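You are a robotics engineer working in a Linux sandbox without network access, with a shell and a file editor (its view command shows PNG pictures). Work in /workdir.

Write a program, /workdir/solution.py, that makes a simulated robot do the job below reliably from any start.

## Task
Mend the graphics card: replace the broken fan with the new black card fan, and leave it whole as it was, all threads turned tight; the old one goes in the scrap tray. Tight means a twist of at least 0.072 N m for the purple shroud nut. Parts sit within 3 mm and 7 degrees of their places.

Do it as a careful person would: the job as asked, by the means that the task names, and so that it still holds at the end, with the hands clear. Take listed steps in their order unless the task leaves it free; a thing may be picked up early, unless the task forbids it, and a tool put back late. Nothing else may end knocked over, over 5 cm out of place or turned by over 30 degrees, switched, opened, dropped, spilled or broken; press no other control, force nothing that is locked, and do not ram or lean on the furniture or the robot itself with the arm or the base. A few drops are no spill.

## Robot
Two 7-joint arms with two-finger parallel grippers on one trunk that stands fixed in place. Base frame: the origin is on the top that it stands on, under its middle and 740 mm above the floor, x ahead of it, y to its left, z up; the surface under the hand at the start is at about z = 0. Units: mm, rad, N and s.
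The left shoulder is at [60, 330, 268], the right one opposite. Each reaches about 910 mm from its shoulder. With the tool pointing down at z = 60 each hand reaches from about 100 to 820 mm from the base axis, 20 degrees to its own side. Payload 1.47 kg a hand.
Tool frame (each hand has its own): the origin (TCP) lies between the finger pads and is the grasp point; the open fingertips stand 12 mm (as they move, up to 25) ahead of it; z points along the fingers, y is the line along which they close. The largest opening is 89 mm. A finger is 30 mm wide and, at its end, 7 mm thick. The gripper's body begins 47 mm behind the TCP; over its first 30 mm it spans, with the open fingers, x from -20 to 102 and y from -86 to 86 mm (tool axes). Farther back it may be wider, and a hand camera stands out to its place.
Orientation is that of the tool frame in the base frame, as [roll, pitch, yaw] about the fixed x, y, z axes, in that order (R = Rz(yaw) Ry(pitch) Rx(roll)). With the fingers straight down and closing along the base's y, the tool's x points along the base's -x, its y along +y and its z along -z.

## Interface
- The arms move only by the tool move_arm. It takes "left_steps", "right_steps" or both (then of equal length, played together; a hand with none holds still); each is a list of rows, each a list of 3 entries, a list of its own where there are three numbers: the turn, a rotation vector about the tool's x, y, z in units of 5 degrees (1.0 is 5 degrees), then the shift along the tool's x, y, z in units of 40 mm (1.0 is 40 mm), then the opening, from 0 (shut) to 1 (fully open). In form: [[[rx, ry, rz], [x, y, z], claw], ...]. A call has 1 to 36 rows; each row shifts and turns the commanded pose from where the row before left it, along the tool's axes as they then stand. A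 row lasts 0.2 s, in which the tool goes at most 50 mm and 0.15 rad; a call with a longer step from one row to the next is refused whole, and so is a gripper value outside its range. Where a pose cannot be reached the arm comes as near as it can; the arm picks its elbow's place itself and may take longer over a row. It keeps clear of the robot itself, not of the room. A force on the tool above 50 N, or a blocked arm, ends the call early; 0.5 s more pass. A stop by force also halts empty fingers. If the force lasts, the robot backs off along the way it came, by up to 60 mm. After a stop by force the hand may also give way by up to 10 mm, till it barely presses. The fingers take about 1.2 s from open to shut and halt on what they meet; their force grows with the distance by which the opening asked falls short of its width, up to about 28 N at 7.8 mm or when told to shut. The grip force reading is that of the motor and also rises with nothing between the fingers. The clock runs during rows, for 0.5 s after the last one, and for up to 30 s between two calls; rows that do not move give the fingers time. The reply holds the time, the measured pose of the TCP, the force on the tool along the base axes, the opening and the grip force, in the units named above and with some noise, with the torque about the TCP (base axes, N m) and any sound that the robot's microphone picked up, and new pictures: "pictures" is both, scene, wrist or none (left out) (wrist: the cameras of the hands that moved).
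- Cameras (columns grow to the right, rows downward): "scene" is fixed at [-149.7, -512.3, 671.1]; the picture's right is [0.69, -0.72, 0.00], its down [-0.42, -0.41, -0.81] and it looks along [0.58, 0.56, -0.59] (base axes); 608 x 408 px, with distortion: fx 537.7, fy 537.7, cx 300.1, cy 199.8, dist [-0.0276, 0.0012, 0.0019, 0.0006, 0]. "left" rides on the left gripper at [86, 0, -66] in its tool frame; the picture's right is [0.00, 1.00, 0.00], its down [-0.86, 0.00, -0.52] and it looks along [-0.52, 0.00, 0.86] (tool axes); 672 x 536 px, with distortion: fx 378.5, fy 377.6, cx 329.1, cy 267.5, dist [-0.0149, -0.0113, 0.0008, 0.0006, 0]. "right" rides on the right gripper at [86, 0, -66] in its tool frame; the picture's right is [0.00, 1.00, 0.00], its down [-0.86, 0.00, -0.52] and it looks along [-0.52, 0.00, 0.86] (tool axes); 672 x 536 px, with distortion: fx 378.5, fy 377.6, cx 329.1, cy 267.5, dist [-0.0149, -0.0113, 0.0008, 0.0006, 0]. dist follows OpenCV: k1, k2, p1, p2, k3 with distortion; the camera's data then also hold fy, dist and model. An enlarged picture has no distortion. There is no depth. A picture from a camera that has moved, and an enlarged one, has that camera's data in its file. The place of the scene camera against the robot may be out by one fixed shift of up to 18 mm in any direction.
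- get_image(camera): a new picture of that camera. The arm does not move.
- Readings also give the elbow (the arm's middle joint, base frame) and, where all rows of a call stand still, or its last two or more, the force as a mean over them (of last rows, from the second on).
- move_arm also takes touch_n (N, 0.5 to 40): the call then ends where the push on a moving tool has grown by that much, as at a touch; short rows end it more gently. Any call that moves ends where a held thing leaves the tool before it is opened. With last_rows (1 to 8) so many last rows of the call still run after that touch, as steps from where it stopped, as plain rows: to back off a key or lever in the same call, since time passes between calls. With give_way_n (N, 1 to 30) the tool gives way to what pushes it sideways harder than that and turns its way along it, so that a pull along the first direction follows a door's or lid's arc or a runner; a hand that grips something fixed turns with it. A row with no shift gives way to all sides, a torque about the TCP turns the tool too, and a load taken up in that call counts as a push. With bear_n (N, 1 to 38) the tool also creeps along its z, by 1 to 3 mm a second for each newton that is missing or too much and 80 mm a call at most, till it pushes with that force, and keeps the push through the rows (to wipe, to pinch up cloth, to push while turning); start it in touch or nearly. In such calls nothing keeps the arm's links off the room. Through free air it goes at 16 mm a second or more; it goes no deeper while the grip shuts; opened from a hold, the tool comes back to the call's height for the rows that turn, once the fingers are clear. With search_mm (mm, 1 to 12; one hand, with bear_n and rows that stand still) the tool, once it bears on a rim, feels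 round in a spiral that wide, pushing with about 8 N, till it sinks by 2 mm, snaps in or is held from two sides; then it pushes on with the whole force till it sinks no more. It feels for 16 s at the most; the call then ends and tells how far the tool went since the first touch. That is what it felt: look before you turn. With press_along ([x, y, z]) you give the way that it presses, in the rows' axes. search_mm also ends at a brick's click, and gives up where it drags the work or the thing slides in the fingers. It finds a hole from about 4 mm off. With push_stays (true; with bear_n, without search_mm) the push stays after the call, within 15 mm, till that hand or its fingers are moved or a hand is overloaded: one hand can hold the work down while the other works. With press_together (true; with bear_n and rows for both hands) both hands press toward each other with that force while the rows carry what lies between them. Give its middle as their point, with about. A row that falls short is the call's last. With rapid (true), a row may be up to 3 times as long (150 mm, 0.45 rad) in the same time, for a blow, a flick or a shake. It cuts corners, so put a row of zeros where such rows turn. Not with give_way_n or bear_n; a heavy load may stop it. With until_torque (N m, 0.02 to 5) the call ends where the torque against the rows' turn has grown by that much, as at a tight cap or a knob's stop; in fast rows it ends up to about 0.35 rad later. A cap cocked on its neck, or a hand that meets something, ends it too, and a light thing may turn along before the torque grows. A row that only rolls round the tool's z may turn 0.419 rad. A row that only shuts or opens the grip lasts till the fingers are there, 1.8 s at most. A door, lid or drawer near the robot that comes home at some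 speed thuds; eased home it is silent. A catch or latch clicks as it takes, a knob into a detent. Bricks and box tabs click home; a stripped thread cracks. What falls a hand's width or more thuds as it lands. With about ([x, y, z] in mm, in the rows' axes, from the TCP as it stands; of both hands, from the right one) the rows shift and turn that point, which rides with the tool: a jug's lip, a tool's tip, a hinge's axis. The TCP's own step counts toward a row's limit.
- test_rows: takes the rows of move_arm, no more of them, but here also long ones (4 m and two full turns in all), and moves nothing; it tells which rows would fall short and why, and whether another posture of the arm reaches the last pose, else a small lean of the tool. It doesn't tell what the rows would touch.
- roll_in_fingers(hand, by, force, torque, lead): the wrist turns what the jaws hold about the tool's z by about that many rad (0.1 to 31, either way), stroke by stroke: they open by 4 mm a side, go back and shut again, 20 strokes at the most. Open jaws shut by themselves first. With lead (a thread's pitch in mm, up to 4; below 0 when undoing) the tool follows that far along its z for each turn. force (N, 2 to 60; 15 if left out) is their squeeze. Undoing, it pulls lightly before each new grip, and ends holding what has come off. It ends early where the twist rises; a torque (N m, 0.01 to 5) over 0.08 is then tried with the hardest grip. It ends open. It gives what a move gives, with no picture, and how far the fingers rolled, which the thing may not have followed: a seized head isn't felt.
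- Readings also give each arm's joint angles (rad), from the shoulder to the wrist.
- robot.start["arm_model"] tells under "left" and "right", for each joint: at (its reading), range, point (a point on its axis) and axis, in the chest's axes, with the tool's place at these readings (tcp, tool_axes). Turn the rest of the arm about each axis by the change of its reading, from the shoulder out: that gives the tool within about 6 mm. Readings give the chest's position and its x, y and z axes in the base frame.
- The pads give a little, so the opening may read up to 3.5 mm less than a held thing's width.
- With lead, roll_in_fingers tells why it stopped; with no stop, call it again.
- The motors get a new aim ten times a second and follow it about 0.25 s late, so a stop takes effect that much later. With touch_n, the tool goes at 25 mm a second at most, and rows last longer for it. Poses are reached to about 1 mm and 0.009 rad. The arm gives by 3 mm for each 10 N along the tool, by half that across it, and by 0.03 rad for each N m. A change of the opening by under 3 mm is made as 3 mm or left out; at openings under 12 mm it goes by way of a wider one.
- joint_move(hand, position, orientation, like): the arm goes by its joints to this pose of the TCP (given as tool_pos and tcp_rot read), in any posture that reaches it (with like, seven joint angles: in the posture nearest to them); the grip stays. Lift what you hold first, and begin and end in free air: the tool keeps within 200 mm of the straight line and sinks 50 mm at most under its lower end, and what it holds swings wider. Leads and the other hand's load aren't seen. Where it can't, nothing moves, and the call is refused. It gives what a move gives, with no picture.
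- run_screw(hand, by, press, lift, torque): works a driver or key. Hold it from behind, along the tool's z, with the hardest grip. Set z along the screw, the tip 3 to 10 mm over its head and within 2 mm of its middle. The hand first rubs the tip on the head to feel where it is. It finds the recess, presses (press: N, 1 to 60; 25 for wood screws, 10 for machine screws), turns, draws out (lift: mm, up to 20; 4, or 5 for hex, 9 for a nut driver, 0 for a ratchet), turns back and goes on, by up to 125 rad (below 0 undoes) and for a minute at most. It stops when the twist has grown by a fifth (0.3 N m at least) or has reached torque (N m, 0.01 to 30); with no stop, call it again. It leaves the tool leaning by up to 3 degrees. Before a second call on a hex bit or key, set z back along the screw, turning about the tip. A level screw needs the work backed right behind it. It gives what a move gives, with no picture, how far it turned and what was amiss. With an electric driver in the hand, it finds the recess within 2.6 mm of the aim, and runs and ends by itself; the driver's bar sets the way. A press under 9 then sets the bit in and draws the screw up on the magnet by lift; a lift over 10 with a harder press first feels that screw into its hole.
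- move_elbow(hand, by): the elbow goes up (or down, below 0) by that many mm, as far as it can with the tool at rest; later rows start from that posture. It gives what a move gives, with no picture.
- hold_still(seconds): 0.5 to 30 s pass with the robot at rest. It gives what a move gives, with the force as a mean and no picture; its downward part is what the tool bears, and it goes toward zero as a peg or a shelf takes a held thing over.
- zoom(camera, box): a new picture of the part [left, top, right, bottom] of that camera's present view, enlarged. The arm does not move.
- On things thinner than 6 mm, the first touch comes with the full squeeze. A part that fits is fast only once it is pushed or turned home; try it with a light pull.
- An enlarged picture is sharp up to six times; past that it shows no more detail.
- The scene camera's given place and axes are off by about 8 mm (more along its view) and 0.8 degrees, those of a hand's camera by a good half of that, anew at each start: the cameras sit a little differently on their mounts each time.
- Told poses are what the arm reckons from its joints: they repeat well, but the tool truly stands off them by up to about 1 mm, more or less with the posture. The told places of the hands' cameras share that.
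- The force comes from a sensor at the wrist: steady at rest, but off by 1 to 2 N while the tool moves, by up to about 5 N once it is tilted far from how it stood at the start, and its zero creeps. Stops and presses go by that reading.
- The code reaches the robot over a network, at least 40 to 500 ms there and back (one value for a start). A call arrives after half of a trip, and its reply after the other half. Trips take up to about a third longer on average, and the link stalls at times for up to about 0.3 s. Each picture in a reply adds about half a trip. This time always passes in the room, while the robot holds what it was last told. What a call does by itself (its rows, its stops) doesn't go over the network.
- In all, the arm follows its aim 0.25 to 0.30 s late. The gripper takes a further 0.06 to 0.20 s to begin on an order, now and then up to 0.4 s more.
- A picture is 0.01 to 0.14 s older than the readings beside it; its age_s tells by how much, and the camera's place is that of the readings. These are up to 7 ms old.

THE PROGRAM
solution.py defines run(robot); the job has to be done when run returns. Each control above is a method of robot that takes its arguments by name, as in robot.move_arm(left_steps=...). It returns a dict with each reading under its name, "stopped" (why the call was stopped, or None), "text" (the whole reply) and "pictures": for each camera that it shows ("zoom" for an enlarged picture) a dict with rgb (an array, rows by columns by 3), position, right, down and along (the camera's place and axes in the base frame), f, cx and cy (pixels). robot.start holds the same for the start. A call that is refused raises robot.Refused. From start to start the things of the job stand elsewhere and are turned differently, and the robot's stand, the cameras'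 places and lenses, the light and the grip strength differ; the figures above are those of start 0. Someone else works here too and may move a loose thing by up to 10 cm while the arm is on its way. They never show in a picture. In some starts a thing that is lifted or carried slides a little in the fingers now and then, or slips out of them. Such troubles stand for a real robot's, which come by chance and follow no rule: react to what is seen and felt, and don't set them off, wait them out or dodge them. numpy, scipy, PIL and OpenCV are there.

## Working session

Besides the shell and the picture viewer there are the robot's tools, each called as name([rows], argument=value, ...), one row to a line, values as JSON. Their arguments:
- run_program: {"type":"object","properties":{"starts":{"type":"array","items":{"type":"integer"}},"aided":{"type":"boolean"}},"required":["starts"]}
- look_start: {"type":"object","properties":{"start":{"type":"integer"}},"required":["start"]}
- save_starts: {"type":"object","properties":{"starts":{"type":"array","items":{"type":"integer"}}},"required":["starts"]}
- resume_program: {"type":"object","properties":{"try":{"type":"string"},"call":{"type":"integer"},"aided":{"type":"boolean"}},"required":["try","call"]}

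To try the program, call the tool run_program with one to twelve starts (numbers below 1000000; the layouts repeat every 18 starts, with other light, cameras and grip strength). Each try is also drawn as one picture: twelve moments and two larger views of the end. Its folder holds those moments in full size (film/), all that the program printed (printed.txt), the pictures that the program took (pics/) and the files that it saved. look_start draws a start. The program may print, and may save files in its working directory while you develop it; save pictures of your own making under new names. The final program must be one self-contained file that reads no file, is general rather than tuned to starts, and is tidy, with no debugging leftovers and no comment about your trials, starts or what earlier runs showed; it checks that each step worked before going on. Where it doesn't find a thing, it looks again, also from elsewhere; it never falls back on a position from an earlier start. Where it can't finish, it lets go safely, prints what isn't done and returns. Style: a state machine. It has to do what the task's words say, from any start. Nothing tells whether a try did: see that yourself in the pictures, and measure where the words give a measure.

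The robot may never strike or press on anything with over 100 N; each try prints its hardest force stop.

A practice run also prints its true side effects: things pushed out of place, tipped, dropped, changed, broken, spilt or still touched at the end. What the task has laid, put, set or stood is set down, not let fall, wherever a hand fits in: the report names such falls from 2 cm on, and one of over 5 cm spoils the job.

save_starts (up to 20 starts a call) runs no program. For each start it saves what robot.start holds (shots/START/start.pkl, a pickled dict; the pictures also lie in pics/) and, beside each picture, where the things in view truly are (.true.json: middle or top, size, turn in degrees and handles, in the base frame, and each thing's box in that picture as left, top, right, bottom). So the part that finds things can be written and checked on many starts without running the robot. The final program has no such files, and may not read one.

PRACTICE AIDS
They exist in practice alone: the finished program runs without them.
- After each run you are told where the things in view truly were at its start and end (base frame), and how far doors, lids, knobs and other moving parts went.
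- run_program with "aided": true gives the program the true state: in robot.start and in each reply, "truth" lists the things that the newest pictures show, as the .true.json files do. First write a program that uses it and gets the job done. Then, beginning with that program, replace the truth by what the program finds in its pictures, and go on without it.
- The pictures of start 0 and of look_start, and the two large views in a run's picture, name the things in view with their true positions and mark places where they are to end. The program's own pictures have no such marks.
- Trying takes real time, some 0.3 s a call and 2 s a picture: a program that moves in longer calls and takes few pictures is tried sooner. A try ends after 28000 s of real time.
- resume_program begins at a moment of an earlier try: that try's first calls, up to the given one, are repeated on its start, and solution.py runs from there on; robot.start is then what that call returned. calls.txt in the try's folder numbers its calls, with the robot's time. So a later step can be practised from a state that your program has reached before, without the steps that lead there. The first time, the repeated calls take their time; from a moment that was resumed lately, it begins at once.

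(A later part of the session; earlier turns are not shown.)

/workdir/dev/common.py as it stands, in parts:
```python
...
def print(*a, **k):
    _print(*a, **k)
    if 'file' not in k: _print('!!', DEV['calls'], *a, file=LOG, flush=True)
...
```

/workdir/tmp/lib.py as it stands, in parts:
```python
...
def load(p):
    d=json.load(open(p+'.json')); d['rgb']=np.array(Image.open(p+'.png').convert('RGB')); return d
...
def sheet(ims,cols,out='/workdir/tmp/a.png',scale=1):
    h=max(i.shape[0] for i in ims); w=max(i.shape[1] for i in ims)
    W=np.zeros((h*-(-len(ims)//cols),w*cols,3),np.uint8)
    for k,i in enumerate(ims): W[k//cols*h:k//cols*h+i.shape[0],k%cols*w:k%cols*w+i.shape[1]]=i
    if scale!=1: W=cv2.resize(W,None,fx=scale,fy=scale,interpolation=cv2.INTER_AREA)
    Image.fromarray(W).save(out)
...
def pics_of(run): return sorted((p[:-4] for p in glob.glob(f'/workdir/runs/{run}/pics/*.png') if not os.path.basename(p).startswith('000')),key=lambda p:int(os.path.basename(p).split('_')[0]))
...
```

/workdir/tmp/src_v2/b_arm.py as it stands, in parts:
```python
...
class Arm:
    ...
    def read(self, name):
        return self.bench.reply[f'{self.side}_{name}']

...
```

```bash
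cd /workdir && cat src/f_hand.py
```

```text
# ---------------------------------------------------------------- finding, taking and putting parts

TRAVEL_HEIGHT = 105.0
CARRY_CLEARANCE = 66.0
ROBOT_FRONT = 110.0
LEANS = [0.0, -0.2, 0.2, -0.35, 0.35, -0.5, 0.5]
IN_HAND = (2, 0.5, 1.5, 0.01, 0.1, 0.02)
GOOD_SUPPORT = 0.55


def hand_points(gap):
    """Points of the fingertips, the linkages and the camera, with some air round them, in the tool frame."""
    tips = product((-14, 0, 14), (-gap / 2 - 9, gap / 2 + 9), [22])
    links = product((-25, 25), (-gap / 2 - 50, gap / 2 + 50), [-50])
    return np.array([*tips, *links, *product((80, 112), (-22, 22), [-48])], float)


class Hand:
    """Handles loose parts with the working arm."""

    def __init__(self, bench):
        self.bench, self.arm = bench, bench.arm
        self.parts = []
        self.held = self.grip = self.spot = None

    def others(self, part):
        return [other for other in self.parts if other is not part and other is not self.held and not other.lost]

    def clash(self, points, part=None):
        """How deep points lie in what stands on the table, in all, leaving out one part."""
        heights = self.bench.table.height(points)
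        for other in self.others(part):
            heights = np.where(other.distance(points) < 4, np.maximum(heights, other.place[2]), heights)
        return np.maximum(heights - points[..., 2], 0).sum()

    def grasp(self, kind, pose, heading, lean):
        """The spot at which the fingers take a part."""
        spot = self.arm.facing(pose[:3, 3] + (15 * abs(np.sin(lean)) - kind.depth) * UP, heading, lean)
        return spot.shifted(-kind.reach * spot.pose[:3, 2])

    def hover(self, kind, spot):
        """The spot over a grasp from which the camera sees the whole part."""
        return spot.at(spot.z + kind.depth - kind.reach + kind.look)

    def route(self, spot, level=TRAVEL_HEIGHT):
        """The lowest way to a spot on which the hand is clear of all that stands on the table."""
        arm, points = self.arm, hand_points(self.arm.gap)
        for level in np.arange(level, OUTLOOK_HEIGHT, 40):
            ends = [end.at(max(level, arm.spot.z, spot.z)) for end in (arm.spot, spot)]
            swept = np.concatenate([apply(Spot(*step).pose, points) for step in np.linspace(*ends, 20)])
            if not self.clash(swept[swept[:, 0] > ROBOT_FRONT]):
                break
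        return arm.route(spot, level)

    def travel(self, spot, gap):
        """Go to a spot with an empty hand, in legs short enough for the elbow not to stray."""
        arm = self.arm
        level = max(step.z for step in self.route(spot))
        way = np.subtract(spot, arm.spot)
        for stop in np.linspace(arm.spot, spot, int(max(length(way[:2]) / 200, abs(way[3]) / 2.4)) + 2)[1:-1]:
            arm.go(gap, *arm.route(Spot(*stop).at(level), level))
            arm.straighten()
        arm.go(gap, *arm.route(spot, level), rest=2)
        arm.straighten()

    def stance(self, part):
        """The most upright grasp that is within reach and keeps the hand clear of other things."""
        arm, kind, options = self.arm, part.kind, []
        middle, yaw = arm.bearing(part.place), yaw_of(part.pose)
        for heading, lean in product(np.arange(yaw, yaw + 6.2, kind.period or PI / 6), LEANS):
            spot = self.grasp(kind, part.pose, heading, lean)
            if abs(spot.heading - middle) < WRIST_RANGE:
                clash = self.clash(apply(spot.pose, hand_points(kind.gap)), part)
                options.append((clash + arm.cramp(spot) + 100 * abs(lean) + abs(spot.heading - middle), spot))
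        return next((spot for _, spot in sorted(options) if arm.reaches(*self.route(self.hover(kind, spot)), spot)), None)

    def sightings(self, part, near, radius, guesses=()):
        """Poses of parts of this kind round a place that are not known to be others, the nearest first."""
        kind, view = part.kind, self.bench.zoom(near, radius)
        spotted = sorted(kind.spot(view, near[2]), key=lambda guess: length(guess[:3, 3] - near))
        for guess in [*spotted[:4], *guesses]:
            pose, support = fit([view], kind.shapes, guess, kind.freedom, kind.slack)
            note('sight', part.name, pose[:3, 3], 'off', (pose - part.pose)[:3, 3], 'tilt', tilt_of(pose), 'support', support)
            known = any(other.kind is kind and length(other.place - pose[:3, 3]) < 12 for other in self.others(part))
            if support > GOOD_SUPPORT and -4 < pose[2, 3] - kind.height < 65 and not known:
                yield turned_to(pose, yaw_of(part.pose), kind.period)

    def examine(self, part):
        """Go over where a part was last seen; tells whether it is there."""
        kind = part.kind
        for _ in range(3):
            self.spot = self.stance(part)
            if self.spot is None:
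                return False
            self.travel(self.hover(kind, self.spot), kind.gap)
            pose = next(self.sightings(part, part.place, max(kind.half) * 1.3 + 15, [part.pose]), None)
            if pose is None:
                return False
            moved, part.pose = max(length(pose[:3, 3] - part.place), part.miss(pose) / 2 * bool(kind.period)), pose
            if moved < 8:
                return True
        return False

    def search(self, part):
        """Look round where a part was last, from several sides, till two views agree on where it is."""
        arm, bench, kind = self.arm, self.bench, part.kind
        middle, seen = part.place * [1, 1, 0], []
        tiles = middle + sorted(product((-110, 0, 110), (-110, 0, 110), [kind.height]), key=length)
        for turn in (0.0, 1.2, -1.2, 2.4, -2.4):
            spot = arm.facing(middle + OUTLOOK_HEIGHT * UP, arm.bearing(middle) + turn, 0.1)
            try:
                bench.go_aloft(arm.facing(apply(spot.pose, [150, 0, 0]) * [1, 1, 0] + OUTLOOK_HEIGHT * UP, spot.heading, spot.lean))
            except bench.robot.Refused:
                continue
            earlier = list(seen)
            for near in earlier + list(tiles):
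                for pose in self.sightings(part, near, 60 + 1.2 * max(kind.half)):
                    if bench.table.height(pose[:3, 3]) < 45:
                        if any(length(pose[:3, 3] - place) < 15 for place in earlier):
                            part.pose = pose
                            return True
                        seen.append(pose[:3, 3])
        return False

    def find(self, part):
        """End over a part with its pose known."""
        if part.lost or not self.examine(part):
            part.lost = True
            if not (self.search(part) and self.examine(part)):
                raise Setback(f'the {part.name} was not found')
        part.lost = False

    def reach_down(self, spot, part):
        if self.arm.move(spot, stride=5, touch_n=4, rest=1):
            raise Setback(f'the fingers met something by the {part.name}')

    def take(self, part):
        """Take the part that has just been found."""
        pose = turned_to(part.pose, self.spot.heading, part.kind.period)
        self.reach_down(self.grasp(part.kind, pose, yaw_of(pose), self.spot.lean), part)
        self.arm.go(0, rest=1)
        self.hold(part)

    def hold(self, part):
        """Take note of the part between the shut fingers, which centre it and square it up."""
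        arm = self.arm
        if abs(arm.opening - part.kind.width) > 2:
            raise Setback(f'the fingers missed the {part.name}')
        part.face(arm.spot.heading)
        grip = np.linalg.inv(arm.pose) @ part.pose
        self.held, self.grip = part, pose_of(grip[:3, 3] * [1, 0, 1])
        self.grip[:3, :3] = Rotation.from_euler('xy', [PI, np.arctan2(-grip[2, 0], grip[0, 0])]).as_matrix()
        note('grip', grip[:3, 3], 'opening', arm.opening)

    def check_hold(self):
        part = self.held
        part.pose = self.arm.pose @ self.grip
        if abs(self.arm.opening - part.kind.width) > 2.5 or 'left the tool' in (self.bench.reply['stopped'] or ''):
            self.held, part.lost = None, True
            raise Setback(f'the {part.name} slipped out of the fingers')

    def check_grip(self):
        """Look how the held part sits in the fingers."""
        part = self.held
        pose, support = fit([self.bench.zoom(part.place, 1.2 * max(part.kind.half) + 6)], part.kind.held_shapes, part.pose, IN_HAND)
        change = np.linalg.inv(part.pose) @ pose
        note('slid', part.name, change[:3, 3], Rotation.from_matrix(change[:3, :3]).as_rotvec(), 'support', support)
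        if support < GOOD_SUPPORT:
            raise Setback(f'the {part.name} has shifted in the fingers')
        part.pose, self.grip = pose, np.linalg.inv(self.arm.pose) @ pose

    def spot_for(self, goal):
        """The spot that brings the held part to a pose."""
        tool = goal @ np.linalg.inv(self.grip)
        return self.arm.facing(tool[:3, 3], yaw_of(tool), np.arcsin(tool[2, 0]))

    def route_for(self, goal):
        """The way that takes the held part over all other parts to above a pose."""
        spot = self.spot_for(goal)
        level = spot.z - goal[2, 3] + self.held.kind.height + CARRY_CLEARANCE
        return self.route(spot.at(level), level)

    def can_put(self, goal):
        spot = self.spot_for(goal)
        within_range = abs(spot.heading - self.arm.bearing(spot)) < WRIST_RANGE
        return within_range and self.arm.reaches(*self.route_for(goal), spot)

    def carry(self, goal):
        """Bring the held part over a pose."""
        arm = self.arm
        try:
            arm.go(arm.spot.at(max(self.route_for(goal)[-1].z, arm.spot.z)), stride=10)
            arm.go(*self.route_for(goal), stride=25, rest=2)
        finally:
            self.check_hold()

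    def lower(self, goal, slow=6.0):
        """Lower the held part to a pose, slowly at the end; tells how far above it the part came to rest."""
        arm, spot = self.arm, self.spot_for(goal)
        arm.move(spot.at(arm.spot.z))
        self.check_hold()
        stopped = arm.move(spot.at(spot.z + slow), stride=5, touch_n=4)
        self.check_hold()
        if not stopped:
            arm.move(spot.at(spot.z - 6), stride=1.5, touch_n=2.5, rest=2)
            self.check_hold()
        note('lowered', self.held.place - goal[:3, 3], arm.force)
        return self.held.place[2] - goal[2, 3]

    def set_down(self, goal):
        self.carry(goal)
        if self.lower(goal) > 8:
            raise Setback(f'something is in the way of the {self.held.name}')
        self.release()

    def insert(self, goal, slow, tolerance):
        """Lower the held part into its seat, feel round for it if the part rests on the rim, and let go."""
        arm = self.arm
        if self.lower(goal, slow) > tolerance:
            spot = arm.spot
            arm.move(spot, bear_n=6, search_mm=3, press_along=(-UP @ spot.pose[:3, :3]).tolist())
            self.check_hold()
            note('felt', self.held.place - goal[:3, 3], arm.force, self.bench.reply['stopped'])
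            if self.held.place[2] - goal[2, 3] > tolerance:
                raise Setback(f'the {self.held.name} does not go into its place')
            arm.go(spot.at(arm.spot.z))
            self.check_hold()
        self.release()

    def release(self):
        gap, self.held = self.held.kind.gap, None
        self.arm.go(gap, rest=1)
        self.rise()

    def rise(self):
        self.arm.go(self.arm.spot.at(max(TRAVEL_HEIGHT, self.arm.spot.z)), stride=20)
```

```bash
cd /workdir && cat src/g_job.py; cat dev/common.py dev/mk.sh
```

```text
# ---------------------------------------------------------------- the job

STROKE = 4.59
ROLL_PER_ROW = 0.418
PITCH = 0.7
THREAD_LENGTH = 4.1
STROKES_PER_THREAD = int(np.ceil(THREAD_LENGTH / PITCH * 2 * PI / STROKE))
TWIST_WANTED, TWIST_ENOUGH = 0.13, 0.1
BOARD_HALF = (55, 120)
HEAT_SINK_TOP = 30.0
TRAY_FLOOR = 4.0
IDLE_SPOT = ([-95.0, 720.0, OUTLOOK_HEIGHT], 1.95)
MOST_VISITS = 10
STEPS = ['take the nuts off', 'take the shroud off', 'put the broken fan in the scrap tray',
         'seat the new fan', 'put the shroud back', 'turn the nuts tight']


class Repair:
    """The state machine. Each state looks at how things are, does its step and gives the next state."""

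    def __init__(self, robot):
        self.bench = Bench(robot)
        self.arm, self.hand = self.bench.arm, Hand(self.bench)
        self.card = self.tray = self.shroud = self.old_fan = self.new_fan = None
        self.nuts, self.turn, self.steps_done = [], 0, 0

    def run(self, state):
        visits = Counter()
        while state and visits[state, self.turn] < MOST_VISITS:
            visits[state, self.turn] += 1
            try:
                checkpoint(self, state)
                state = state()
            except (Setback, self.bench.robot.Refused) as setback:
                print(f'{state.__name__}: {setback}')
                self.recover()
        self.arm.move(self.arm.spot.at(max(self.arm.spot.z, 250)))
        print('Not done: ' + ', '.join(STEPS[self.steps_done:]) if state else 'The card is mended.')

    def recover(self):
        """Put down what the hand holds and get clear."""
        arm, hand = self.arm, self.hand
        for _ in range(3):
            try:
                if hand.held:
                    self.park()
            except (Setback, self.bench.robot.Refused) as setback:
                print(f'recover: {setback}')
                self.bench.table.block(arm.place, 30)
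        if hand.held:
            arm.move(arm.spot.at(0), stride=3, touch_n=3)
            hand.held = None
        arm.move(max(arm.gap, arm.opening + 8, NUT.gap))
        arm.move(arm.spot.at(max(TRAVEL_HEIGHT, arm.spot.z)), stride=20)

    def step_done(self, state):
        self.steps_done, self.turn = self.steps_done + 1, 0
        return state

    def on_card(self, x, y, z):
        return self.card @ pose_of([x, y, z])

    def near_card(self, pose):
        return (abs(apply(np.linalg.inv(self.card), pose[:3, 3])[:2]) < BOARD_HALF).all()

    def free_place(self, part):
        """A pose nearby on the bare table, well within reach, with room for a part and the hand that holds it."""
        arm, hand, table, kind = self.arm, self.hand, self.bench.table, part.kind
        cells, roomy, options = table.cells[::3, ::3].reshape(-1, 3), [], []
        radii = length(cells[:, :2] - arm.base)
        awkward = 3 * np.maximum([140 - table.elbow_room(cells), abs(radii - 400) - 130, 170 - cells[:, 0]], 0).sum(0)
        for yaw in yaw_of(self.card) + np.array([0, PI / 2] if kind is SHROUD else [0]):
            points = cells[:, None] + apply(pose_of([0, 0, 0], yaw), np.outer(np.linspace(-1, 1, 7), [0, kind.half[1] - kind.half[0], 0]))
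            rooms = np.min([table.room(points), *(other.distance(points) for other in hand.others(part))], 0).min(1) - kind.half[0]
            costs = length(cells - part.place) + 5 * np.maximum(38 - rooms, 0) + awkward
            fits = (rooms > 22) & (radii > 235) & (cells[:, 0] > ROBOT_FRONT)
            roomy += [(cost, x, y, yaw) for cost, (x, y, _) in zip(costs[fits], cells[fits])]
        for cost, x, y, yaw in sorted(roomy)[:250]:
            goal = turned_to(pose_of([x, y, kind.height], yaw), arm.bearing([x, y]), kind.period)
            clash = hand.clash(apply(hand.spot_for(goal).pose, hand_points(kind.gap)))
            options.append((cost + 100 * clash + 2 * max(step.z for step in hand.route_for(goal)), goal))
        for _, goal in sorted(options, key=lambda option: option[0]):
            if hand.can_put(goal):
                return goal
        raise Setback('there is no room on the table')

    def park(self):
        goal = self.free_place(self.hand.held)
        note('park', self.hand.held.name, goal[:3, 3])
        self.hand.set_down(goal)

    def take_upright(self, part):
        """Take a part that has just been found. If the hand has to lean for it, only move it to an easier place."""
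        self.hand.take(part)
        if self.arm.spot.lean:
            self.park()
        return self.hand.held is not None

    def lies_parked(self, part):
        return abs(part.place[2] - part.kind.height) < 2.5 and tilt_of(part.pose) < 0.08

    def measure_card(self):
        """Fit the open card's standoffs, seen from two sides."""
        arm, views = self.arm, []
        middle = self.card[:3, 3] + 125 * UP
        for turn in (0.7, -0.7):
            heading = yaw_of(turned_to(self.card, arm.bearing(middle), PI)) + turn
            self.hand.travel(arm.facing(middle, heading), FULL_OPENING)
            views += [self.bench.zoom(self.on_card(0, y, 36)[:3, 3], 38) for y in (STUDS[0][1], STUDS[2][1])]
        found = fit(views, [STANDOFFS], self.card, [3, 3, 0, 0, 0, 0.03])
        note('card', (found.pose - self.card)[:3, 3], yaw_of(found.pose), 'support', found.support)
        if found.support < 0.4:
            raise Setback('the card could not be made out')
        self.card = found.pose

    def sits_on_stud(self, nut, turn):
        """Look from two sides whether a nut is on its stud. The hand ends over it, turned to begin a stroke."""
        stud, views = self.on_card(*STUDS[self.turn], NUT_TOP + THREAD_LENGTH / 2), []
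        spot = self.hand.grasp(NUT, stud, self.arm.bearing(stud[:3, 3]), 0.0).shifted(45 * UP)
        self.hand.travel(spot, NUT.gap)
        views.append(self.bench.zoom(stud[:3, 3] - 5 * UP, 20))
        self.arm.go(spot._replace(heading=spot.heading + turn), swing=ROLL_PER_ROW, rest=2)
        views.append(self.bench.zoom(stud[:3, 3] - 5 * UP, 20))
        found = max((fit(views, [KNURL], guess, [3, 3, 3, 0, 0, 0]) for guess in [stud, *spot_nuts(views[1], stud[2, 3])]),
                    key=lambda found: found.support)
        note('on stud', (found.pose - stud)[:3, 3] + THREAD_LENGTH / 2 * UP, 'support', found.support)
        if found.support < GOOD_SUPPORT or length((found.pose - stud)[:3, 3]) > 7:
            return False
        nut.pose, nut.lost = found.pose, False
        return True

    def come_to_nut(self, nut):
        """Put the open fingers round the nut that has just been seen on its stud."""
        spot = self.hand.grasp(NUT, levelled(nut.pose, NUT_TOP), self.arm.spot.heading, 0.0)
        self.hand.reach_down(spot, nut)
        return spot

    def holds_twist(self, end, unloaded):
        """Turn on in small steps, at most till the fingers slip; tells whether the nut is tight."""
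        arm, twists = self.arm, [0.0] * 4
        while len(twists) < 30 and np.mean(twists[-4:]) < TWIST_WANTED:
            arm.go(end._replace(heading=arm.spot.heading - 0.05), rest=2)
            twists.append(arm.read('moment')[2] - unloaded)
        note('twist', unloaded, np.array(twists[4:]), arm.opening)
        return np.convolve(twists, np.ones(4) / 4).max() > TWIST_ENOUGH

    # ------------------------------------------------------------ the states

    def clear_view(self):
        idle = self.bench.idle
        idle.go(idle.spot.at(OUTLOOK_HEIGHT))
        idle.jump(idle.facing(*IDLE_SPOT))
        return self.find_card

    def find_card(self):
        bench = self.bench
        bench.survey()
        cards = [card for view in bench.views for card in spot_cards(view)]
        if not cards:
            raise Setback('the card was not found')
        card = min(cards, key=lambda card: sum(length((card - other)[:3, 3]) for other in cards))
        bench.calibrate(apply(card, [0, SEAT_Y, FAN_TOP - HUB_DEPTH]))
        bench.chart()
        cards = [other for view in bench.views for other in spot_cards(view)]
        self.card = min(cards + [card], key=lambda other: sum(length((other - each)[:3, 3]) for each in cards))
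        return self.find_parts

    def find_parts(self):
        bench = self.bench
        trays = [tray for view in bench.views for tray in spot_trays(view, TRAY.height)]
        fans = [fan for view in bench.views for fan in spot_red_hubs(view, BLACK_FAN.height) if not self.near_card(fan)]
        if not trays or not fans:
            bench.survey()
            raise Setback('the tray or the spare fan was not found')
        fan = max(fans, key=lambda fan: sum(length((fan - other)[:3, 3]) < 8 for other in fans))
        self.tray, self.new_fan = Part('scrap tray', TRAY, trays[0]), Part('new fan', BLACK_FAN, fan)
        self.shroud = Part('shroud', SHROUD, self.on_card(0, 0, PLATE_TOP))
        self.old_fan = Part('broken fan', BROKEN_FAN, self.on_card(0, -SEAT_Y, FAN_TOP))
        self.nuts = [Part('nut', NUT, self.on_card(x, y, NUT_TOP)) for x, y in STUDS]
        self.hand.parts = [self.tray, self.new_fan, self.shroud, self.old_fan, *self.nuts,
                           Part('good fan', BLACK_FAN, self.on_card(0, SEAT_Y, FAN_TOP)),
                           *(Part('stud', STANDOFF, self.on_card(x, y, STUD_TOP)) for x, y in STUDS)]
        bench.chart()
        bench.table.cap(self.card, BOARD_HALF, HEAT_SINK_TOP)
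        bench.table.cap(self.tray.pose, TRAY.half, TRAY.height)
        bench.table.cap(fan, (25, 25), 0)
        note('card', self.card[:3, 3], yaw_of(self.card), 'tray', self.tray.place, 'fan', self.new_fan.place)
        return self.undo_nut

    def undo_nut(self):
        arm, nut = self.arm, self.nuts[self.turn]
        if not self.sits_on_stud(nut, -STROKE / 2):
            return self.check_nut_parked
        first = self.come_to_nut(nut)
        for stroke in range(STROKES_PER_THREAD + 4):
            start = first.at(first.z + min(stroke * PITCH * STROKE / (2 * PI), THREAD_LENGTH))
            end = start._replace(heading=start.heading + STROKE)
            arm.go(start, rest=2)
            unloaded = arm.force[2]
            arm.go(0, end, end, swing=ROLL_PER_ROW)
            if stroke >= STROKES_PER_THREAD - 1:
                arm.go(end.at(end.z + 2.3), rest=3)
                note('tug', stroke, arm.force[2] - unloaded, arm.opening)
                if arm.force[2] - unloaded > -0.9:
                    nut.pose = pose_of(arm.place - (first.z - NUT_TOP) * UP)
                    self.hand.hold(nut)
                    self.park()
                    return self.check_nut_parked
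                arm.go(end)
            arm.go(NUT.gap - 2, start, swing=ROLL_PER_ROW)
        raise Setback('a nut does not come off')

    def check_nut_parked(self):
        nut = self.nuts[self.turn]
        nut.pose = levelled(nut.pose, NUT.height)
        self.hand.find(nut)
        self.turn += 1
        return self.undo_nut if self.turn < len(STUDS) else self.step_done(self.lift_shroud)

    def lift_shroud(self):
        self.hand.find(self.shroud)
        if self.lies_parked(self.shroud):
            return self.step_done(self.scrap_fan)
        self.hand.take(self.shroud)
        self.park()
        return self.lift_shroud

    def scrap_fan(self):
        hand, fan = self.hand, self.old_fan
        hand.find(self.tray)
        hand.find(fan)
        inside = apply(np.linalg.inv(self.tray.pose), fan.place)
        if (abs(inside[:2]) < 35).all() and inside[2] < -5:
            return self.step_done(self.seat_fan)
        hand.take(fan)
        middle = turned_to(levelled(self.tray.pose, TRAY_FLOOR + fan.kind.height), self.arm.bearing(self.tray.place), PI / 2)
        for tilt, turn in product((0, 0.2, -0.2, 0.35, -0.35), (0, PI / 2, -PI / 2, PI)):
            goal = nudged(nudged(middle, [0, 0, fan.kind.half[0] * abs(tilt), 0, 0, turn]), [0, 0, 0, 0, tilt, 0])
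            if hand.can_put(goal):
                hand.set_down(goal)
                return self.scrap_fan
        raise Setback('the scrap tray is out of reach')

    def seat_fan(self):
        hand, fan = self.hand, self.new_fan
        self.measure_card()
        hand.find(fan)
        seat = self.on_card(0, -SEAT_Y, FAN_TOP)
        note('miss', fan.miss(seat))
        if fan.miss(seat) < 1.6:
            return self.step_done(self.fit_shroud)
        if not self.take_upright(fan):
            return self.seat_fan
        goal = turned_to(nudged(seat, [0, 0, 0, 0, 0, PI / 2]), self.arm.bearing(seat[:3, 3]), PI)
        hand.carry(goal)
        hand.check_grip()
        hand.insert(disturbed(goal, 'fan'), 6, 1.2)
        return self.seat_fan

    def fit_shroud(self):
        hand, shroud = self.hand, self.shroud
        hand.find(shroud)
        goal = self.on_card(0, 0, PLATE_TOP)
        note('miss', shroud.miss(goal))
        if shroud.miss(goal) < 3.5:
            return self.step_done(self.start_nut)
        hand.take(shroud)
        goal = nudged(goal, [0, 0, 0, 0, 0, shroud.turned])
        hand.carry(goal)
        hand.check_grip()
        hand.insert(disturbed(goal, 'shroud'), 15, 2.0)
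        return self.fit_shroud

    def start_nut(self):
        arm, hand, nut = self.arm, self.hand, self.nuts[self.turn]
        nut.pose = levelled(nut.pose, NUT.height)
        hand.find(nut)
        if not self.take_upright(nut):
            return self.start_nut
        stud = self.on_card(*STUDS[self.turn], STUD_TOP)
        heading = arm.bearing(stud[:3, 3])
        hand.carry(pose_of([*stud[:2, 3], NUT_TOP + THREAD_LENGTH], heading))
        hand.check_grip()
        found = fit([self.bench.zoom(stud[:3, 3] - 4 * UP, 12)], [STUD], stud, [2, 2, 0, 0, 0, 0], 2.0)
        note('stud', (found.pose - stud)[:3, 3], found.support)
        stud = found.pose if found.support > 0.35 else stud
        hand.insert(disturbed(pose_of([*stud[:2, 3], NUT_TOP + THREAD_LENGTH], heading), 'nut'), 9, 2.0)
        return self.tighten_nut

    def tighten_nut(self):
        arm, nut = self.arm, self.nuts[self.turn]
        if not self.sits_on_stud(nut, STROKE / 2):
            return self.start_nut
        home = self.come_to_nut(nut)
        start, end = home.at(home.z + 1), home._replace(heading=home.heading - STROKE)
        unloaded = []
        for stroke in range(STROKES_PER_THREAD + 4):
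            arm.go(start, swing=ROLL_PER_ROW, rest=2)
            unloaded.append(arm.read('moment')[2])
            arm.go(0, rest=1)
            stopped = arm.move(end, swing=0.2, until_torque=0.05)
            stopped and note('stroke', stroke, arm.spot.heading - start.heading, arm.read('moment'), arm.force, arm.opening)
            tight = stopped and self.holds_twist(end, np.mean(unloaded))
            arm.go(NUT.gap - 2, end._replace(heading=arm.spot.heading))
            if tight:
                self.hand.rise()
                return self.check_nut_home
        raise Setback('a nut does not get tight')

    def check_nut_home(self):
        nut = self.nuts[self.turn]
        if not self.sits_on_stud(nut, STROKE / 2) or nut.place[2] > NUT_TOP + 2:
            return self.tighten_nut
        self.turn += 1
        return self.start_nut if self.turn < len(STUDS) else self.step_done(None)


def run(robot):
    repair = Repair(robot)
    repair.run(repair.clear_view)
import pickle, os, sys, traceback, copyreg, io, zlib
np.set_printoptions(precision=2, suppress=True, linewidth=220)
LOG = open('log.txt', 'w')
TRACE = open('trace.txt', 'w')
DEV = {'calls': 0}
RESUME = None
def note(*items):
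    def show(item):
        if isinstance(item, np.ndarray): return '[' + ' '.join('%.2f' % x for x in item.ravel()) + ']'
        return '%.3f' % item if isinstance(item, (float, np.floating)) else str(item)
    print('  ', DEV['calls'], *map(show, items), file=LOG, flush=True)
def disturbed(goal, what):
    return goal
class Spy:
    def __init__(self, robot):
        self.__dict__.update(real=robot, start=robot.start, Refused=robot.Refused)
    def __getattr__(self, name):
        def call(**kw):
            DEV['calls'] += 1
            r = getattr(self.real, name)(**kw)
            if r.get('stopped') and (not any(k in kw for k in ('touch_n', 'until_torque')) or 'left the' in r['stopped']): note('STOP', r['stopped'][:110], r.get('right_tool_pos'))
            if r.get('pictures'): DEV['pic'] = DEV.get('pic', 0) + 1
            if 'right_elbow' in r and name != 'zoom': _print(DEV['calls'], name, r['clock'], r['right_tool_pos'], r['right_joint angles'], r['right_elbow'], r['right_opening'], r.get('right_mean force', r['right_contact_force']), r['right_moment'], file=TRACE, flush=True)
            for l in r['text'].split('\n'):
                if 'sound' in l: note('SOUND', l)
            return r
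        return call
class Saver(pickle.Pickler):
    def persistent_id(self, o):
        if isinstance(o, Spy): return 'ROBOT'
        if isinstance(o, type) and globals().get(getattr(o, '__name__', '')) is o: return o.__name__
        if isinstance(o, Kind): return [k for k, v in globals().items() if v is o][0]
        if isinstance(o, View): return 'NONE'
class Loader(pickle.Unpickler):
    def persistent_load(self, k): return DEV['robot'] if k == 'ROBOT' else None if k == 'NONE' else globals()[k]
def checkpoint(repair, state):
    print(f'== {state.__name__} turn {repair.turn} call {DEV["calls"]} t {repair.bench.reply["clock"]}', file=LOG, flush=True)
    b = repair.bench; lens = b.lens; b.lens = dict(lens, rgb=np.zeros_like(lens['rgb'])); reply = b.reply; b.reply = None
    f = io.BytesIO(); Saver(f).dump((repair, state.__name__)); b.lens, b.reply = lens, reply
    open(f'cp{DEV["calls"]}.pkl', 'wb').write(zlib.compress(f.getvalue(), 1))
def restore(robot, path):
    DEV['robot'] = robot; DEV['calls'] = int(os.path.basename(path)[2:-4])
    repair, name = Loader(io.BytesIO(zlib.decompress(open(path, 'rb').read()))).load()
    repair.bench.reply = robot.start; repair.bench.views = []
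    return repair, getattr(repair, name)
_print = print
def print(*a, **k):
    _print(*a, **k)
    if 'file' not in k: _print('!!', DEV['calls'], *a, file=LOG, flush=True)
_run = run
def run(robot):
    try:
        if RESUME:
            repair, state = restore(Spy(robot), RESUME); repair.run(state)
        else: _run(Spy(robot))
    except Exception as e:
        traceback.print_exc(file=LOG); print('EXCEPTION', repr(e)[:200])
    LOG.close()
FITS = []
_view_init = View.__init__
def _tagged(self, picture, mount, gains):
    _view_init(self, picture, mount, gains); self.tag = DEV.get('pic', 0); DEV['cal'] = (mount, gains)
View.__init__ = _tagged
_fit = fit
def fit(views, shapes, pose, freedom, reach=3.0):
    found = _fit(views, shapes, pose, freedom, reach)
    names = [[k for k, v in globals().items() if v is s][0] for s in shapes]
    with open('fits.pkl', 'ab') as f: pickle.dump(dict(call=DEV['calls'], pics=[v.tag for v in views], cal=DEV['cal'], shapes=names, pose=pose, freedom=freedom, reach=reach, found=found.pose, support=found.support, by=sys._getframe(1).f_code.co_name, up=sys._getframe(2).f_code.co_name), f)
    return found
# usage: mk.sh [experiment|-] [try call]
cd /workdir; cat src/[a-g]_*.py dev/common.py > solution.py
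[ -n "$1" ] && [ "$1" != - ] && cat dev/$1.py >> solution.py
[ -n "$2" ] && echo "RESUME = '/workdir/runs/$2/cp$3.pkl'" >> solution.py
python -m py_compile solution.py
```

```bash
cd /workdir && cat tmp/lib.py tmp/cp.py tmp/ed.py tmp/v2.py tmp/stat.py dev/e_look.py; ls runs | tail -40; ls tmp
```

```text
import pickle,json,glob,sys
from PIL import Image
for f in ('a_head','b_arm','c_see','d_parts'): exec(open(f'/workdir/src/{f}.py').read())
np.set_printoptions(precision=2,suppress=True,linewidth=200)
def load(p):
    d=json.load(open(p+'.json')); d['rgb']=np.array(Image.open(p+'.png').convert('RGB')); return d
def draw(view,items,k=1,crop=None):
    im=np.clip(view.rgb*150,0,255).astype(np.uint8); im=cv2.resize(im,None,fx=k,fy=k,interpolation=cv2.INTER_CUBIC)
    for shape,pose in items:
        for u in view.project(apply(pose,shape.edges(apply(np.linalg.inv(pose),view.eye))[:,0])):
            cv2.circle(im,tuple(int(round(a)) for a in (u+.5)*k-.5),1,(0,255,0),-1)
    return im
def sheet(ims,cols,out='/workdir/tmp/a.png',scale=1):
    h=max(i.shape[0] for i in ims); w=max(i.shape[1] for i in ims)
    W=np.zeros((h*-(-len(ims)//cols),w*cols,3),np.uint8)
    for k,i in enumerate(ims): W[k//cols*h:k//cols*h+i.shape[0],k%cols*w:k%cols*w+i.shape[1]]=i
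    if scale!=1: W=cv2.resize(W,None,fx=scale,fy=scale,interpolation=cv2.INTER_AREA)
    Image.fromarray(W).save(out)
import zlib,io,os
def cal_of(run):
    class Any:
        def __init__(s,*a,**k): pass
    class Ld(pickle.Unpickler):
        def persistent_load(s,k): return None if k in('ROBOT','NONE') else globals().get(k,Any)
    f=max(glob.glob(f'/workdir/runs/{run}/cp*.pkl'),key=lambda p:int(os.path.basename(p)[2:-4]))
    r,_=Ld(io.BytesIO(zlib.decompress(open(f,'rb').read()))).load(); return r.bench.mount,r.bench.gains
def pics_of(run): return sorted((p[:-4] for p in glob.glob(f'/workdir/runs/{run}/pics/*.png') if not os.path.basename(p).startswith('000')),key=lambda p:int(os.path.basename(p).split('_')[0]))
def fits_of(run):
    f=open(f'/workdir/runs/{run}/fits.pkl','rb'); out=[]; P=pics_of(run)
    while 1:
        try: r=pickle.load(f)
        except EOFError: return out
        r['files']=[P[k-1] for k in r['pics']]; r['run']=run; out.append(r)
def views_of(r): return [View(load(p),*r['cal']) for p in r['files']]
def shapes_of(r): return [globals()[n] for n in r['shapes']]
def rv(p): return Rotation.from_matrix(p[:3,:3]).as_rotvec()
import glob,os,sys,pickle,zlib,io
from PIL import Image
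for f in sorted(glob.glob('/workdir/src/[a-g]_*.py')): exec(open(f).read())
np.set_printoptions(precision=2,suppress=True,linewidth=200)
def note(*a): pass
class Loader(pickle.Unpickler):
    def persistent_load(self,k): return None if k in('ROBOT','NONE') else globals()[k]
def cp(run,call=None):
    f=f'/workdir/runs/{run}/cp{call}.pkl' if call is not None else glob.glob(f'/workdir/runs/{run}/cp*.pkl')[0]
    return Loader(io.BytesIO(zlib.decompress(open(f,'rb').read()))).load()[0]
def sub(f,a,b):
    f='/workdir/'+f; s=open(f).read(); assert s.count(a)==1,(f,a,s.count(a)); open(f,'w').write(s.replace(a,b))
def between(f,a,b,new):
    f='/workdir/'+f; s=open(f).read(); assert s.count(a)==1,(f,a,s.count(a)); i=s.index(a); j=s.index(b,i+len(a)); open(f,'w').write(s[:i]+new+s[j:])
A,B,C,D,E,F,G=['src/'+n+'.py' for n in 'a_head b_arm c_see d_parts e_bench f_hand g_job'.split()]
exec(open('/workdir/tmp/lib.py').read())
card,mount,gains=pickle.load(open('/workdir/runs/029_start130/cal.pkl','rb'))
P=pics_of('029_start130'); V=[View(load(p),mount,gains) for p in P[-14:]]
def mk(R,L,r,H):
    def edges(eye):
        e=np.concatenate([rim(circle(0,0,a),z,z,eye) for a,z in((R,0),(R,-L),(r,-H))]+[post(0,0,R+.1,-1,1-L,eye,5),post(0,0,r,-L-.8,.5-H,eye,3)])
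        rays=e[:,:1]-eye; rays=e[:,:1]+np.linspace(-16,16,65)[:,None]*rays/length(rays)[...,None]
        inside=(length(rays[...,:2])<np.where(rays[...,2]>-L+.05,R,r)-.05)&(abs(rays[...,2]+H/2)<H/2-.05)
        return e[~inside.any(1)]
    return Shape(edges,purple,0.04)
c=np.array([145.5,-61.3,7.9]); best=[]
for yaw in np.arange(12)*PI/6:
    g=nudged(pose_of(c,yaw),[0,0,0,0,PI/2,0])@pose_of(6.75*UP)
    f=fit(V[:6],[mk(7.8,10.3,6.6,13.5)],g,[5,5,5,.5,.5,0]); best.append(f); print('%.2f'%f.support,end=' ')
f=max(best,key=lambda f:f.support); print(f.pose)
def cost(p):
    s=mk(*p[6:]); m=np.concatenate([find_edges(v,s,nudged(f.pose,[*p[:5],0]),0.8)[0] for v in V[:6]]); return np.minimum(abs(m),.5).mean()
from scipy.optimize import minimize
x0=np.array([0,0,0,0,0,0,7.8,10.3,6.6,13.5])
o=minimize(cost,x0,method='Nelder-Mead',options=dict(initial_simplex=np.vstack([x0,x0+np.diag([.2,.2,.2,.02,.02,.02,.2,.3,.2,.3])]),maxfev=700)); print(o.x,o.fun)
# orthophotos of the fixture
ims=[]
for z in (4,8,12,16):
    g=np.stack(np.meshgrid(np.arange(-65,65,1/3),np.arange(-130,-60,1/3),[z]),-1)[:,:,0]; W=apply(card,g)
    acc=[v.colours(v.project(W)).mean(-1) for v in (V[6],V[7],V[9])]
    ims.append(np.clip(np.dstack([a/np.median(a)*130 for a in acc]),0,255).astype(np.uint8))
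sheet(ims,2,scale=2)
import sys,re,glob,os,numpy as np
for d in sorted(glob.glob(f'/workdir/runs/{sys.argv[1]}_start*'),key=lambda d:int(d.split('start')[1])):
    log=open(d+'/log.txt').read(); L=[l for l in open(d+'/trace.txt')]
    E=np.array([[int(l.split()[0])]+eval(re.findall(r'\[[^]]*\]',l)[2]) for l in L]); E=E[E[:,0]>3]
    m=re.search(r'card \[(\S+) (\S+) \S+\] \S+ tray',log); cy=float(m[2]) if m else 0
    k=E[:,2].argmin(); s=int(d.split('start')[1])
    def mn(p): 
        v=[float(x) for x in re.findall(p,log)]; return '%.2f'%min(v) if v else '-'
    def mx(p): 
        v=[float(x) for x in re.findall(p,log)]; return '%.2f'%max(v) if v else '-'
    print(s,'L%d'%(s%18),'wall %.0f@%d'%(E[k,2]-cy+520,E[k,0]),'minz %.0f'%E[:,3].min(),'scat',mx(r'scatter (\S+)'),'tug',mn(r'tug \d+ (\S+)'),'stud',mn(r'on stud .* support (\S+)'),'card',mn(r'card .* support (\S+)'),'hand',mn(r'slid .* support (\S+)'),'felt',log.count(' felt '),'miss',*[x[:3] for x in re.findall(r'miss (\d\.\d+)',log)],'!!',log.count('!!')-1)
def run(robot):
    r, _ = restore(Spy(robot), RESUME); arm, hand, b = r.arm, r.hand, r.bench
    p = np.array([146., -62, 8])
    for turn in (-2.4, -1.6, -0.8, 0, 0.8, 1.6):
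        hand.travel(Spot(146, -62, 85, arm.bearing(p) + turn), 26); b.zoom(p, 16)
    c = r.card[:3, 3]
    for y in (-80, 80):
        for turn in (-2.4, -0.8, 0.8, 2.4):
            hand.travel(Spot(c[0], c[1] + y, 150, arm.bearing(c) + turn), 89); b.zoom(c + [0, y, 15], 75)
    pickle.dump((r.card, b.mount, b.gains), open('cal.pkl', 'wb'))
020_start38
021_start38
022_start0
022_start55
022_start57
023_start57
024_start57
025_start0
026_start73
026_start75
026_start77
026_start80
026_start82
026_start84
026_start87
027_start108
027_start110
027_start112
027_start113
027_start114
027_start117
027_start118
027_start119
027_start121
027_start122
027_start123
027_start124
028_start128
028_start130
028_start131
028_start132
028_start133
028_start135
028_start136
028_start137
028_start139
028_start140
028_start142
028_start143
029_start130
a.png
b.png
cal1.py
cal2.py
cal3.py
col.py
cp.py
cp0.pkl
d77.py
d82.py
d82b.py
e1.py
ed.py
elbow.py
leaf.png
lib.py
log.txt
m.png
m2.png
mont.py
mounts.pkl
plan.py
sc0.png
sc1.png
sc2.png
src_v1
src_v2
st.py
stat.py
t1.py
t10.py
t11.py
t12.py
t13.py
t2.py
t3.py
t4.py
t5.py
t6.py
t7.py
t8.py
t9.py
tr.py
v1.py
v2.py
```

```bash
cd /workdir && for s in 130 131 132 135; do echo "--- $s"; grep -n -A14 -m1 '!!' runs/028_start$s/log.txt | cut -c1-200; done; ls runs/029_start130 runs/029_start130/pics
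```

```text
--- 130
13:!! 70 undo_nut: the nut slipped out of the fingers
14-== undo_nut turn 0 call 72 t 163.3
15-   76 on stud [-0.28 -2.13 4.61] support 0.094
16-== check_nut_parked turn 0 call 76 t 168.8
17-   80 sight nut [147.62 -61.62 13.50] off [-27.14 23.58 0.00] tilt 0.000 support 0.250
18-   81 sight nut [147.54 -61.73 13.50] off [-27.22 23.47 -0.00] tilt 0.000 support 0.203
19-   84 sight nut [304.40 -39.00 13.50] off [129.64 46.19 -0.00] tilt 0.000 support 0.406
20-   84 sight nut [257.80 -39.25 13.50] off [83.04 45.94 -0.00] tilt 0.000 support 0.375
21-   87 sight nut [305.54 -207.04 13.50] off [130.78 -121.84 -0.00] tilt 0.000 support 0.375
22-   88 sight nut [304.38 -39.02 13.50] off [129.62 46.17 -0.00] tilt 0.000 support 0.391
23-   88 sight nut [257.96 -39.27 13.50] off [83.20 45.93 -0.00] tilt 0.000 support 0.510
24-   91 sight nut [145.42 -61.23 13.50] off [-29.34 23.96 -0.00] tilt 0.000 support 0.359
25-   92 sight nut [145.46 -61.26 13.50] off [-29.30 23.93 -0.00] tilt 0.000 support 0.406
26-   94 sight nut [145.49 -61.27 13.50] off [-29.27 23.93 0.00] tilt 0.000 support 0.365
27-   95 sight nut [283.89 -33.78 13.50] off [109.13 51.41 -0.00] tilt 0.000 support 0.391
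--- 131
28:!! 154 undo_nut: the nut slipped out of the fingers
29-== undo_nut turn 2 call 156 t 390.3
30-   158 elbow 0.407 [52.9, -334.1, 565.9] [0.57 -0.30 0.25]
31-   162 on stud [1.23 1.23 3.02] support 0.094
32-== check_nut_parked turn 2 call 162 t 400.4
33-   166 sight nut [193.44 52.06 13.50] off [-87.81 14.15 0.00] tilt 0.000 support 0.351
34-   166 sight nut [323.30 -55.83 13.50] off [42.05 -93.74 -0.00] tilt 0.000 support 1.000
35-   167 sight nut [193.23 53.45 13.50] off [-88.03 15.54 -0.00] tilt 0.000 support 0.234
36-   167 sight nut [186.75 -53.04 13.50] off [-94.50 -90.95 0.00] tilt 0.000 support 0.312
37-   168 sight nut [323.42 -55.77 13.50] off [42.17 -93.68 -0.00] tilt 0.000 support 1.000
38-   171 sight nut [186.76 -53.13 13.50] off [-94.49 -91.04 0.00] tilt 0.000 support 0.344
39-   172 sight nut [193.13 52.09 13.50] off [-88.12 14.18 -0.00] tilt 0.000 support 0.297
40-   173 sight nut [323.30 -55.81 13.50] off [42.05 -93.73 -0.00] tilt 0.000 support 0.984
41-   177 sight nut [192.50 52.55 13.50] off [-88.75 14.64 0.00] tilt 0.000 support 0.288
42-   178 sight nut [192.55 52.04 13.50] off [-88.70 14.13 -0.00] tilt 0.000 support 0.328
--- 132
59:!! 262 seat_fan: stopped in row 17 (right hand): the arm was blocked (forearm on something outside); the commanded pose is now the measured one
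60-   263 STOP stopped in row 2 (right hand): the arm was blocked (forearm on something outside); the commanded pose is now t [184.8, -119.0, 131.7]
61-== seat_fan turn 0 call 264 t 569.9
62-   266 elbow 0.351 [29.1, -392.1, 556.9] [-0.10 0.24 -0.10]
63-   272 card [0.03 0.02 0.00] 0.001 support 0.839
64-   274 STOP stopped in row 17 (right hand): the arm was blocked (forearm on something outside); the commanded pose is now  [187.2, -127.5, 140.5]
65-!! 274 seat_fan: stopped in row 17 (right hand): the arm was blocked (forearm on something outside); the commanded pose is now the measured one
66-== seat_fan turn 0 call 276 t 588.1
67-   282 card [0.04 -0.23 -0.00] -0.002 support 0.734
68-   284 STOP stopped in row 17 (right hand): the arm was blocked (forearm on something outside); the commanded pose is now  [183.2, -129.7, 132.5]
69-!! 284 seat_fan: stopped in row 17 (right hand): the arm was blocked (forearm on something outside); the commanded pose is now the measured one
70-== seat_fan turn 0 call 286 t 603.5
71-   288 elbow 0.365 [29.0, -393.0, 556.9] [0.23 0.05 -0.30]
72-   293 elbow 0.312 [27.2, -391.1, 557.1] [0.03 -0.45 -0.30]
73-   296 card [-0.15 0.20 0.00] 0.000 support 0.797
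--- 135
46:!! 222 lift_shroud: the shroud slipped out of the fingers
47-== lift_shroud turn 0 call 224 t 519.8
48-   231 sight shroud [279.77 -291.59 27.30] off [7.56 42.36 -48.73] tilt 0.310 support 0.392
49-   250 sight shroud [282.16 -285.95 21.94] off [9.95 48.00 -54.09] tilt 0.338 support 0.539
50-   254 sight shroud [279.28 -280.47 9.63] off [7.07 53.48 -66.40] tilt 0.127 support 0.238
51-   256 sight shroud [281.91 -286.06 21.67] off [9.70 47.89 -54.36] tilt 0.269 support 0.474
52-   272 sight shroud [480.67 -273.67 9.65] off [208.46 60.28 -66.38] tilt 0.237 support 0.224
53-!! 280 lift_shroud: the shroud was not found
54-== lift_shroud turn 0 call 282 t 559.9
55-   285 sight shroud [279.32 -291.47 26.68] off [7.11 42.48 -49.34] tilt 0.318 support 0.385
56-   310 sight shroud [282.17 -286.34 21.68] off [9.96 47.61 -54.35] tilt 0.282 support 0.529
57-   311 sight shroud [281.80 -288.30 22.88] off [9.59 45.65 -53.15] tilt 0.316 support 0.535
58-   313 sight shroud [280.73 -278.33 12.56] off [8.52 55.62 -63.47] tilt 0.183 support 0.320
59-   315 sight shroud [283.01 -285.73 22.80] off [10.80 48.22 -53.23] tilt 0.299 support 0.487
60-   336 sight shroud [479.91 -268.57 13.46] off [207.70 65.38 -62.57] tilt 0.103 support 0.207
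runs/029_start130:
cal.pkl
calls.txt
film
film.png
log.txt
pics
printed.txt
solution.py
trace.txt

runs/029_start130/pics:
098_zoom.json
098_zoom.png
104_zoom.json
104_zoom.png
106_zoom.json
106_zoom.png
109_zoom.json
109_zoom.png
113_zoom.json
113_zoom.png
116_zoom.json
116_zoom.png
118_zoom.json
118_zoom.png
124_zoom.json
124_zoom.png
127_zoom.json
127_zoom.png
132_zoom.json
132_zoom.png
137_zoom.json
137_zoom.png
148_zoom.json
148_zoom.png
151_zoom.json
151_zoom.png
153_zoom.json
153_zoom.png
157_zoom.json
157_zoom.png
```

```bash
cd /workdir && cp -r src tmp/src_v3 && grep -n -B3 -A3 'fell short' runs/028_start136/log.txt | cut -c1-200; ls shots | head -3; python - <<'E'
import json,glob
f=sorted(glob.glob('/workdir/shots/0/**/*.true.json',recursive=True))
print(f)
d=json.load(open(f[-1]))
for t in (d if isinstance(d,list) else d.get('things',d)): print(str(t)[:260])
E
python - <<'E'
exec(open('/workdir/tmp/lib.py').read())
P=pics_of('029_start130')
sheet([load(p)['rgb'] for p in (P[-14],P[-12],P[-10],P[-8],P[-6],P[-3])],3,scale=.7)
E
```

```text
76-   296 slid new fan [0.38 0.16 0.15] [-0.00 0.00 -0.00] support 1.000
77-   299 lowered [-0.22 0.01 1.31] [-0.10 -0.60 -0.70]
78-   300 felt [-1.01 -0.86 -0.09] [0.55 0.21 4.66] None
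79:!! 303 seat_fan: the arm fell short
80-== seat_fan turn 0 call 305 t 645.7
81-   311 card [-0.24 -1.12 -0.00] -0.001 support 0.734
82-   314 sight new fan [329.14 -36.41 42.03] off [0.01 -0.10 0.42] tilt 0.001 support 1.000
0
1
10
['/workdir/shots/0/pics/000_left.true.json', '/workdir/shots/0/pics/000_right.true.json', '/workdir/shots/0/pics/000_scene.true.json']
{'name': 'black card fan', 'centre': [330.0, -64.0, 36.0], 'size': [50.0, 50.0, 12.0], 'yaw': -90.0, 'tilt': 0, 'foot_top_z': [30.0, 42.0], 'box': [302, 268, 330, 286]}
{'name': 'black card fan', 'centre': [430.0, -196.0, 6.0], 'size': [50.0, 50.0, 12.0], 'yaw': 92.0, 'tilt': 0, 'foot_top_z': [0.0, 12.0], 'box': [392, 284, 433, 318]}
{'name': 'white fan shroud', 'centre': [330.0, -100.0, 45.0], 'size': [168.0, 58.0, 20.0], 'yaw': -90.0, 'tilt': 0, 'foot_top_z': [35.0, 54.0], 'box': [284, 258, 383, 328]}
{'name': 'purple shroud nut', 'centre': [309.0, -24.0, 52.0], 'size': [16.0, 16.0, 13.0], 'yaw': -90.0, 'tilt': 0, 'foot_top_z': [45.0, 58.0], 'box': [285, 262, 294, 273]}
{'name': 'purple shroud nut', 'centre': [351.0, -24.0, 52.0], 'size': [16.0, 16.0, 13.0], 'yaw': -90.0, 'tilt': 0, 'foot_top_z': [45.0, 58.0], 'box': [303, 250, 312, 261]}
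{'name': 'purple shroud nut', 'centre': [309.0, -176.0, 52.0], 'size': [16.0, 16.0, 13.0], 'yaw': -90.0, 'tilt': 0, 'foot_top_z': [45.0, 58.0], 'box': [355, 308, 365, 321]}
{'name': 'purple shroud nut', 'centre': [351.0, -176.0, 52.0], 'size': [16.0, 16.0, 13.0], 'yaw': -90.0, 'tilt': 0, 'foot_top_z': [45.0, 58.0], 'box': [371, 294, 382, 306]}
{'name': 'broken fan', 'centre': [330.0, -136.0, 36.0], 'size': [50.0, 50.0, 12.0], 'yaw': -90.0, 'tilt': 0, 'foot_top_z': [30.0, 42.0], 'box': [334, 288, 363, 308]}
{'name': 'scrap tray', 'top': [315.0, 130.0, 4.0], 'size': [114.0, 104.0], 'yaw': -90.0}
{'name': 'scrap tray', 'centre': [315.0, 130.0, 12.0], 'size': [120.0, 110.0, 24.0], 'yaw': -90.0, 'tilt': 0, 'foot_top_z': [0.0, 24.0], 'box': [192, 213, 278, 277]}
{'name': 'twin fan card', 'centre': [330.0, -100.0, 34.0], 'size': [180.0, 69.0, 40.0], 'yaw': -90.0, 'tilt': 0, 'foot_top_z': [14.0, 54.0], 'box': [279, 272, 387, 333]}
{'name': 'graphics card leaflet', 'centre': [610.0, -208.0, 133.0], 'size': [420.0, 193.0, 265.0], 'yaw': -95.0, 'tilt': 0, 'foot_top_z': [0.0, 265.0], 'box': [357, 82, 611, 319]}
{'name': 'blue controller card', 'centre': [390.0, 363.0, 36.0], 'size': [14.0, 92.0, 62.0], 'yaw': -90.0, 'tilt': 3, 'foot_top_z': [5.0, 67.0], 'box': [173, 153, 211, 188]}
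{'name': 'yellow backup module', 'centre': [280.0, 345.0, 20.0], 'size': [30.0, 16.0, 40.0], 'yaw': -90.0, 'tilt': 0, 'foot_top_z': [0.0, 40.0], 'box': [147, 191, 164, 214]}
```

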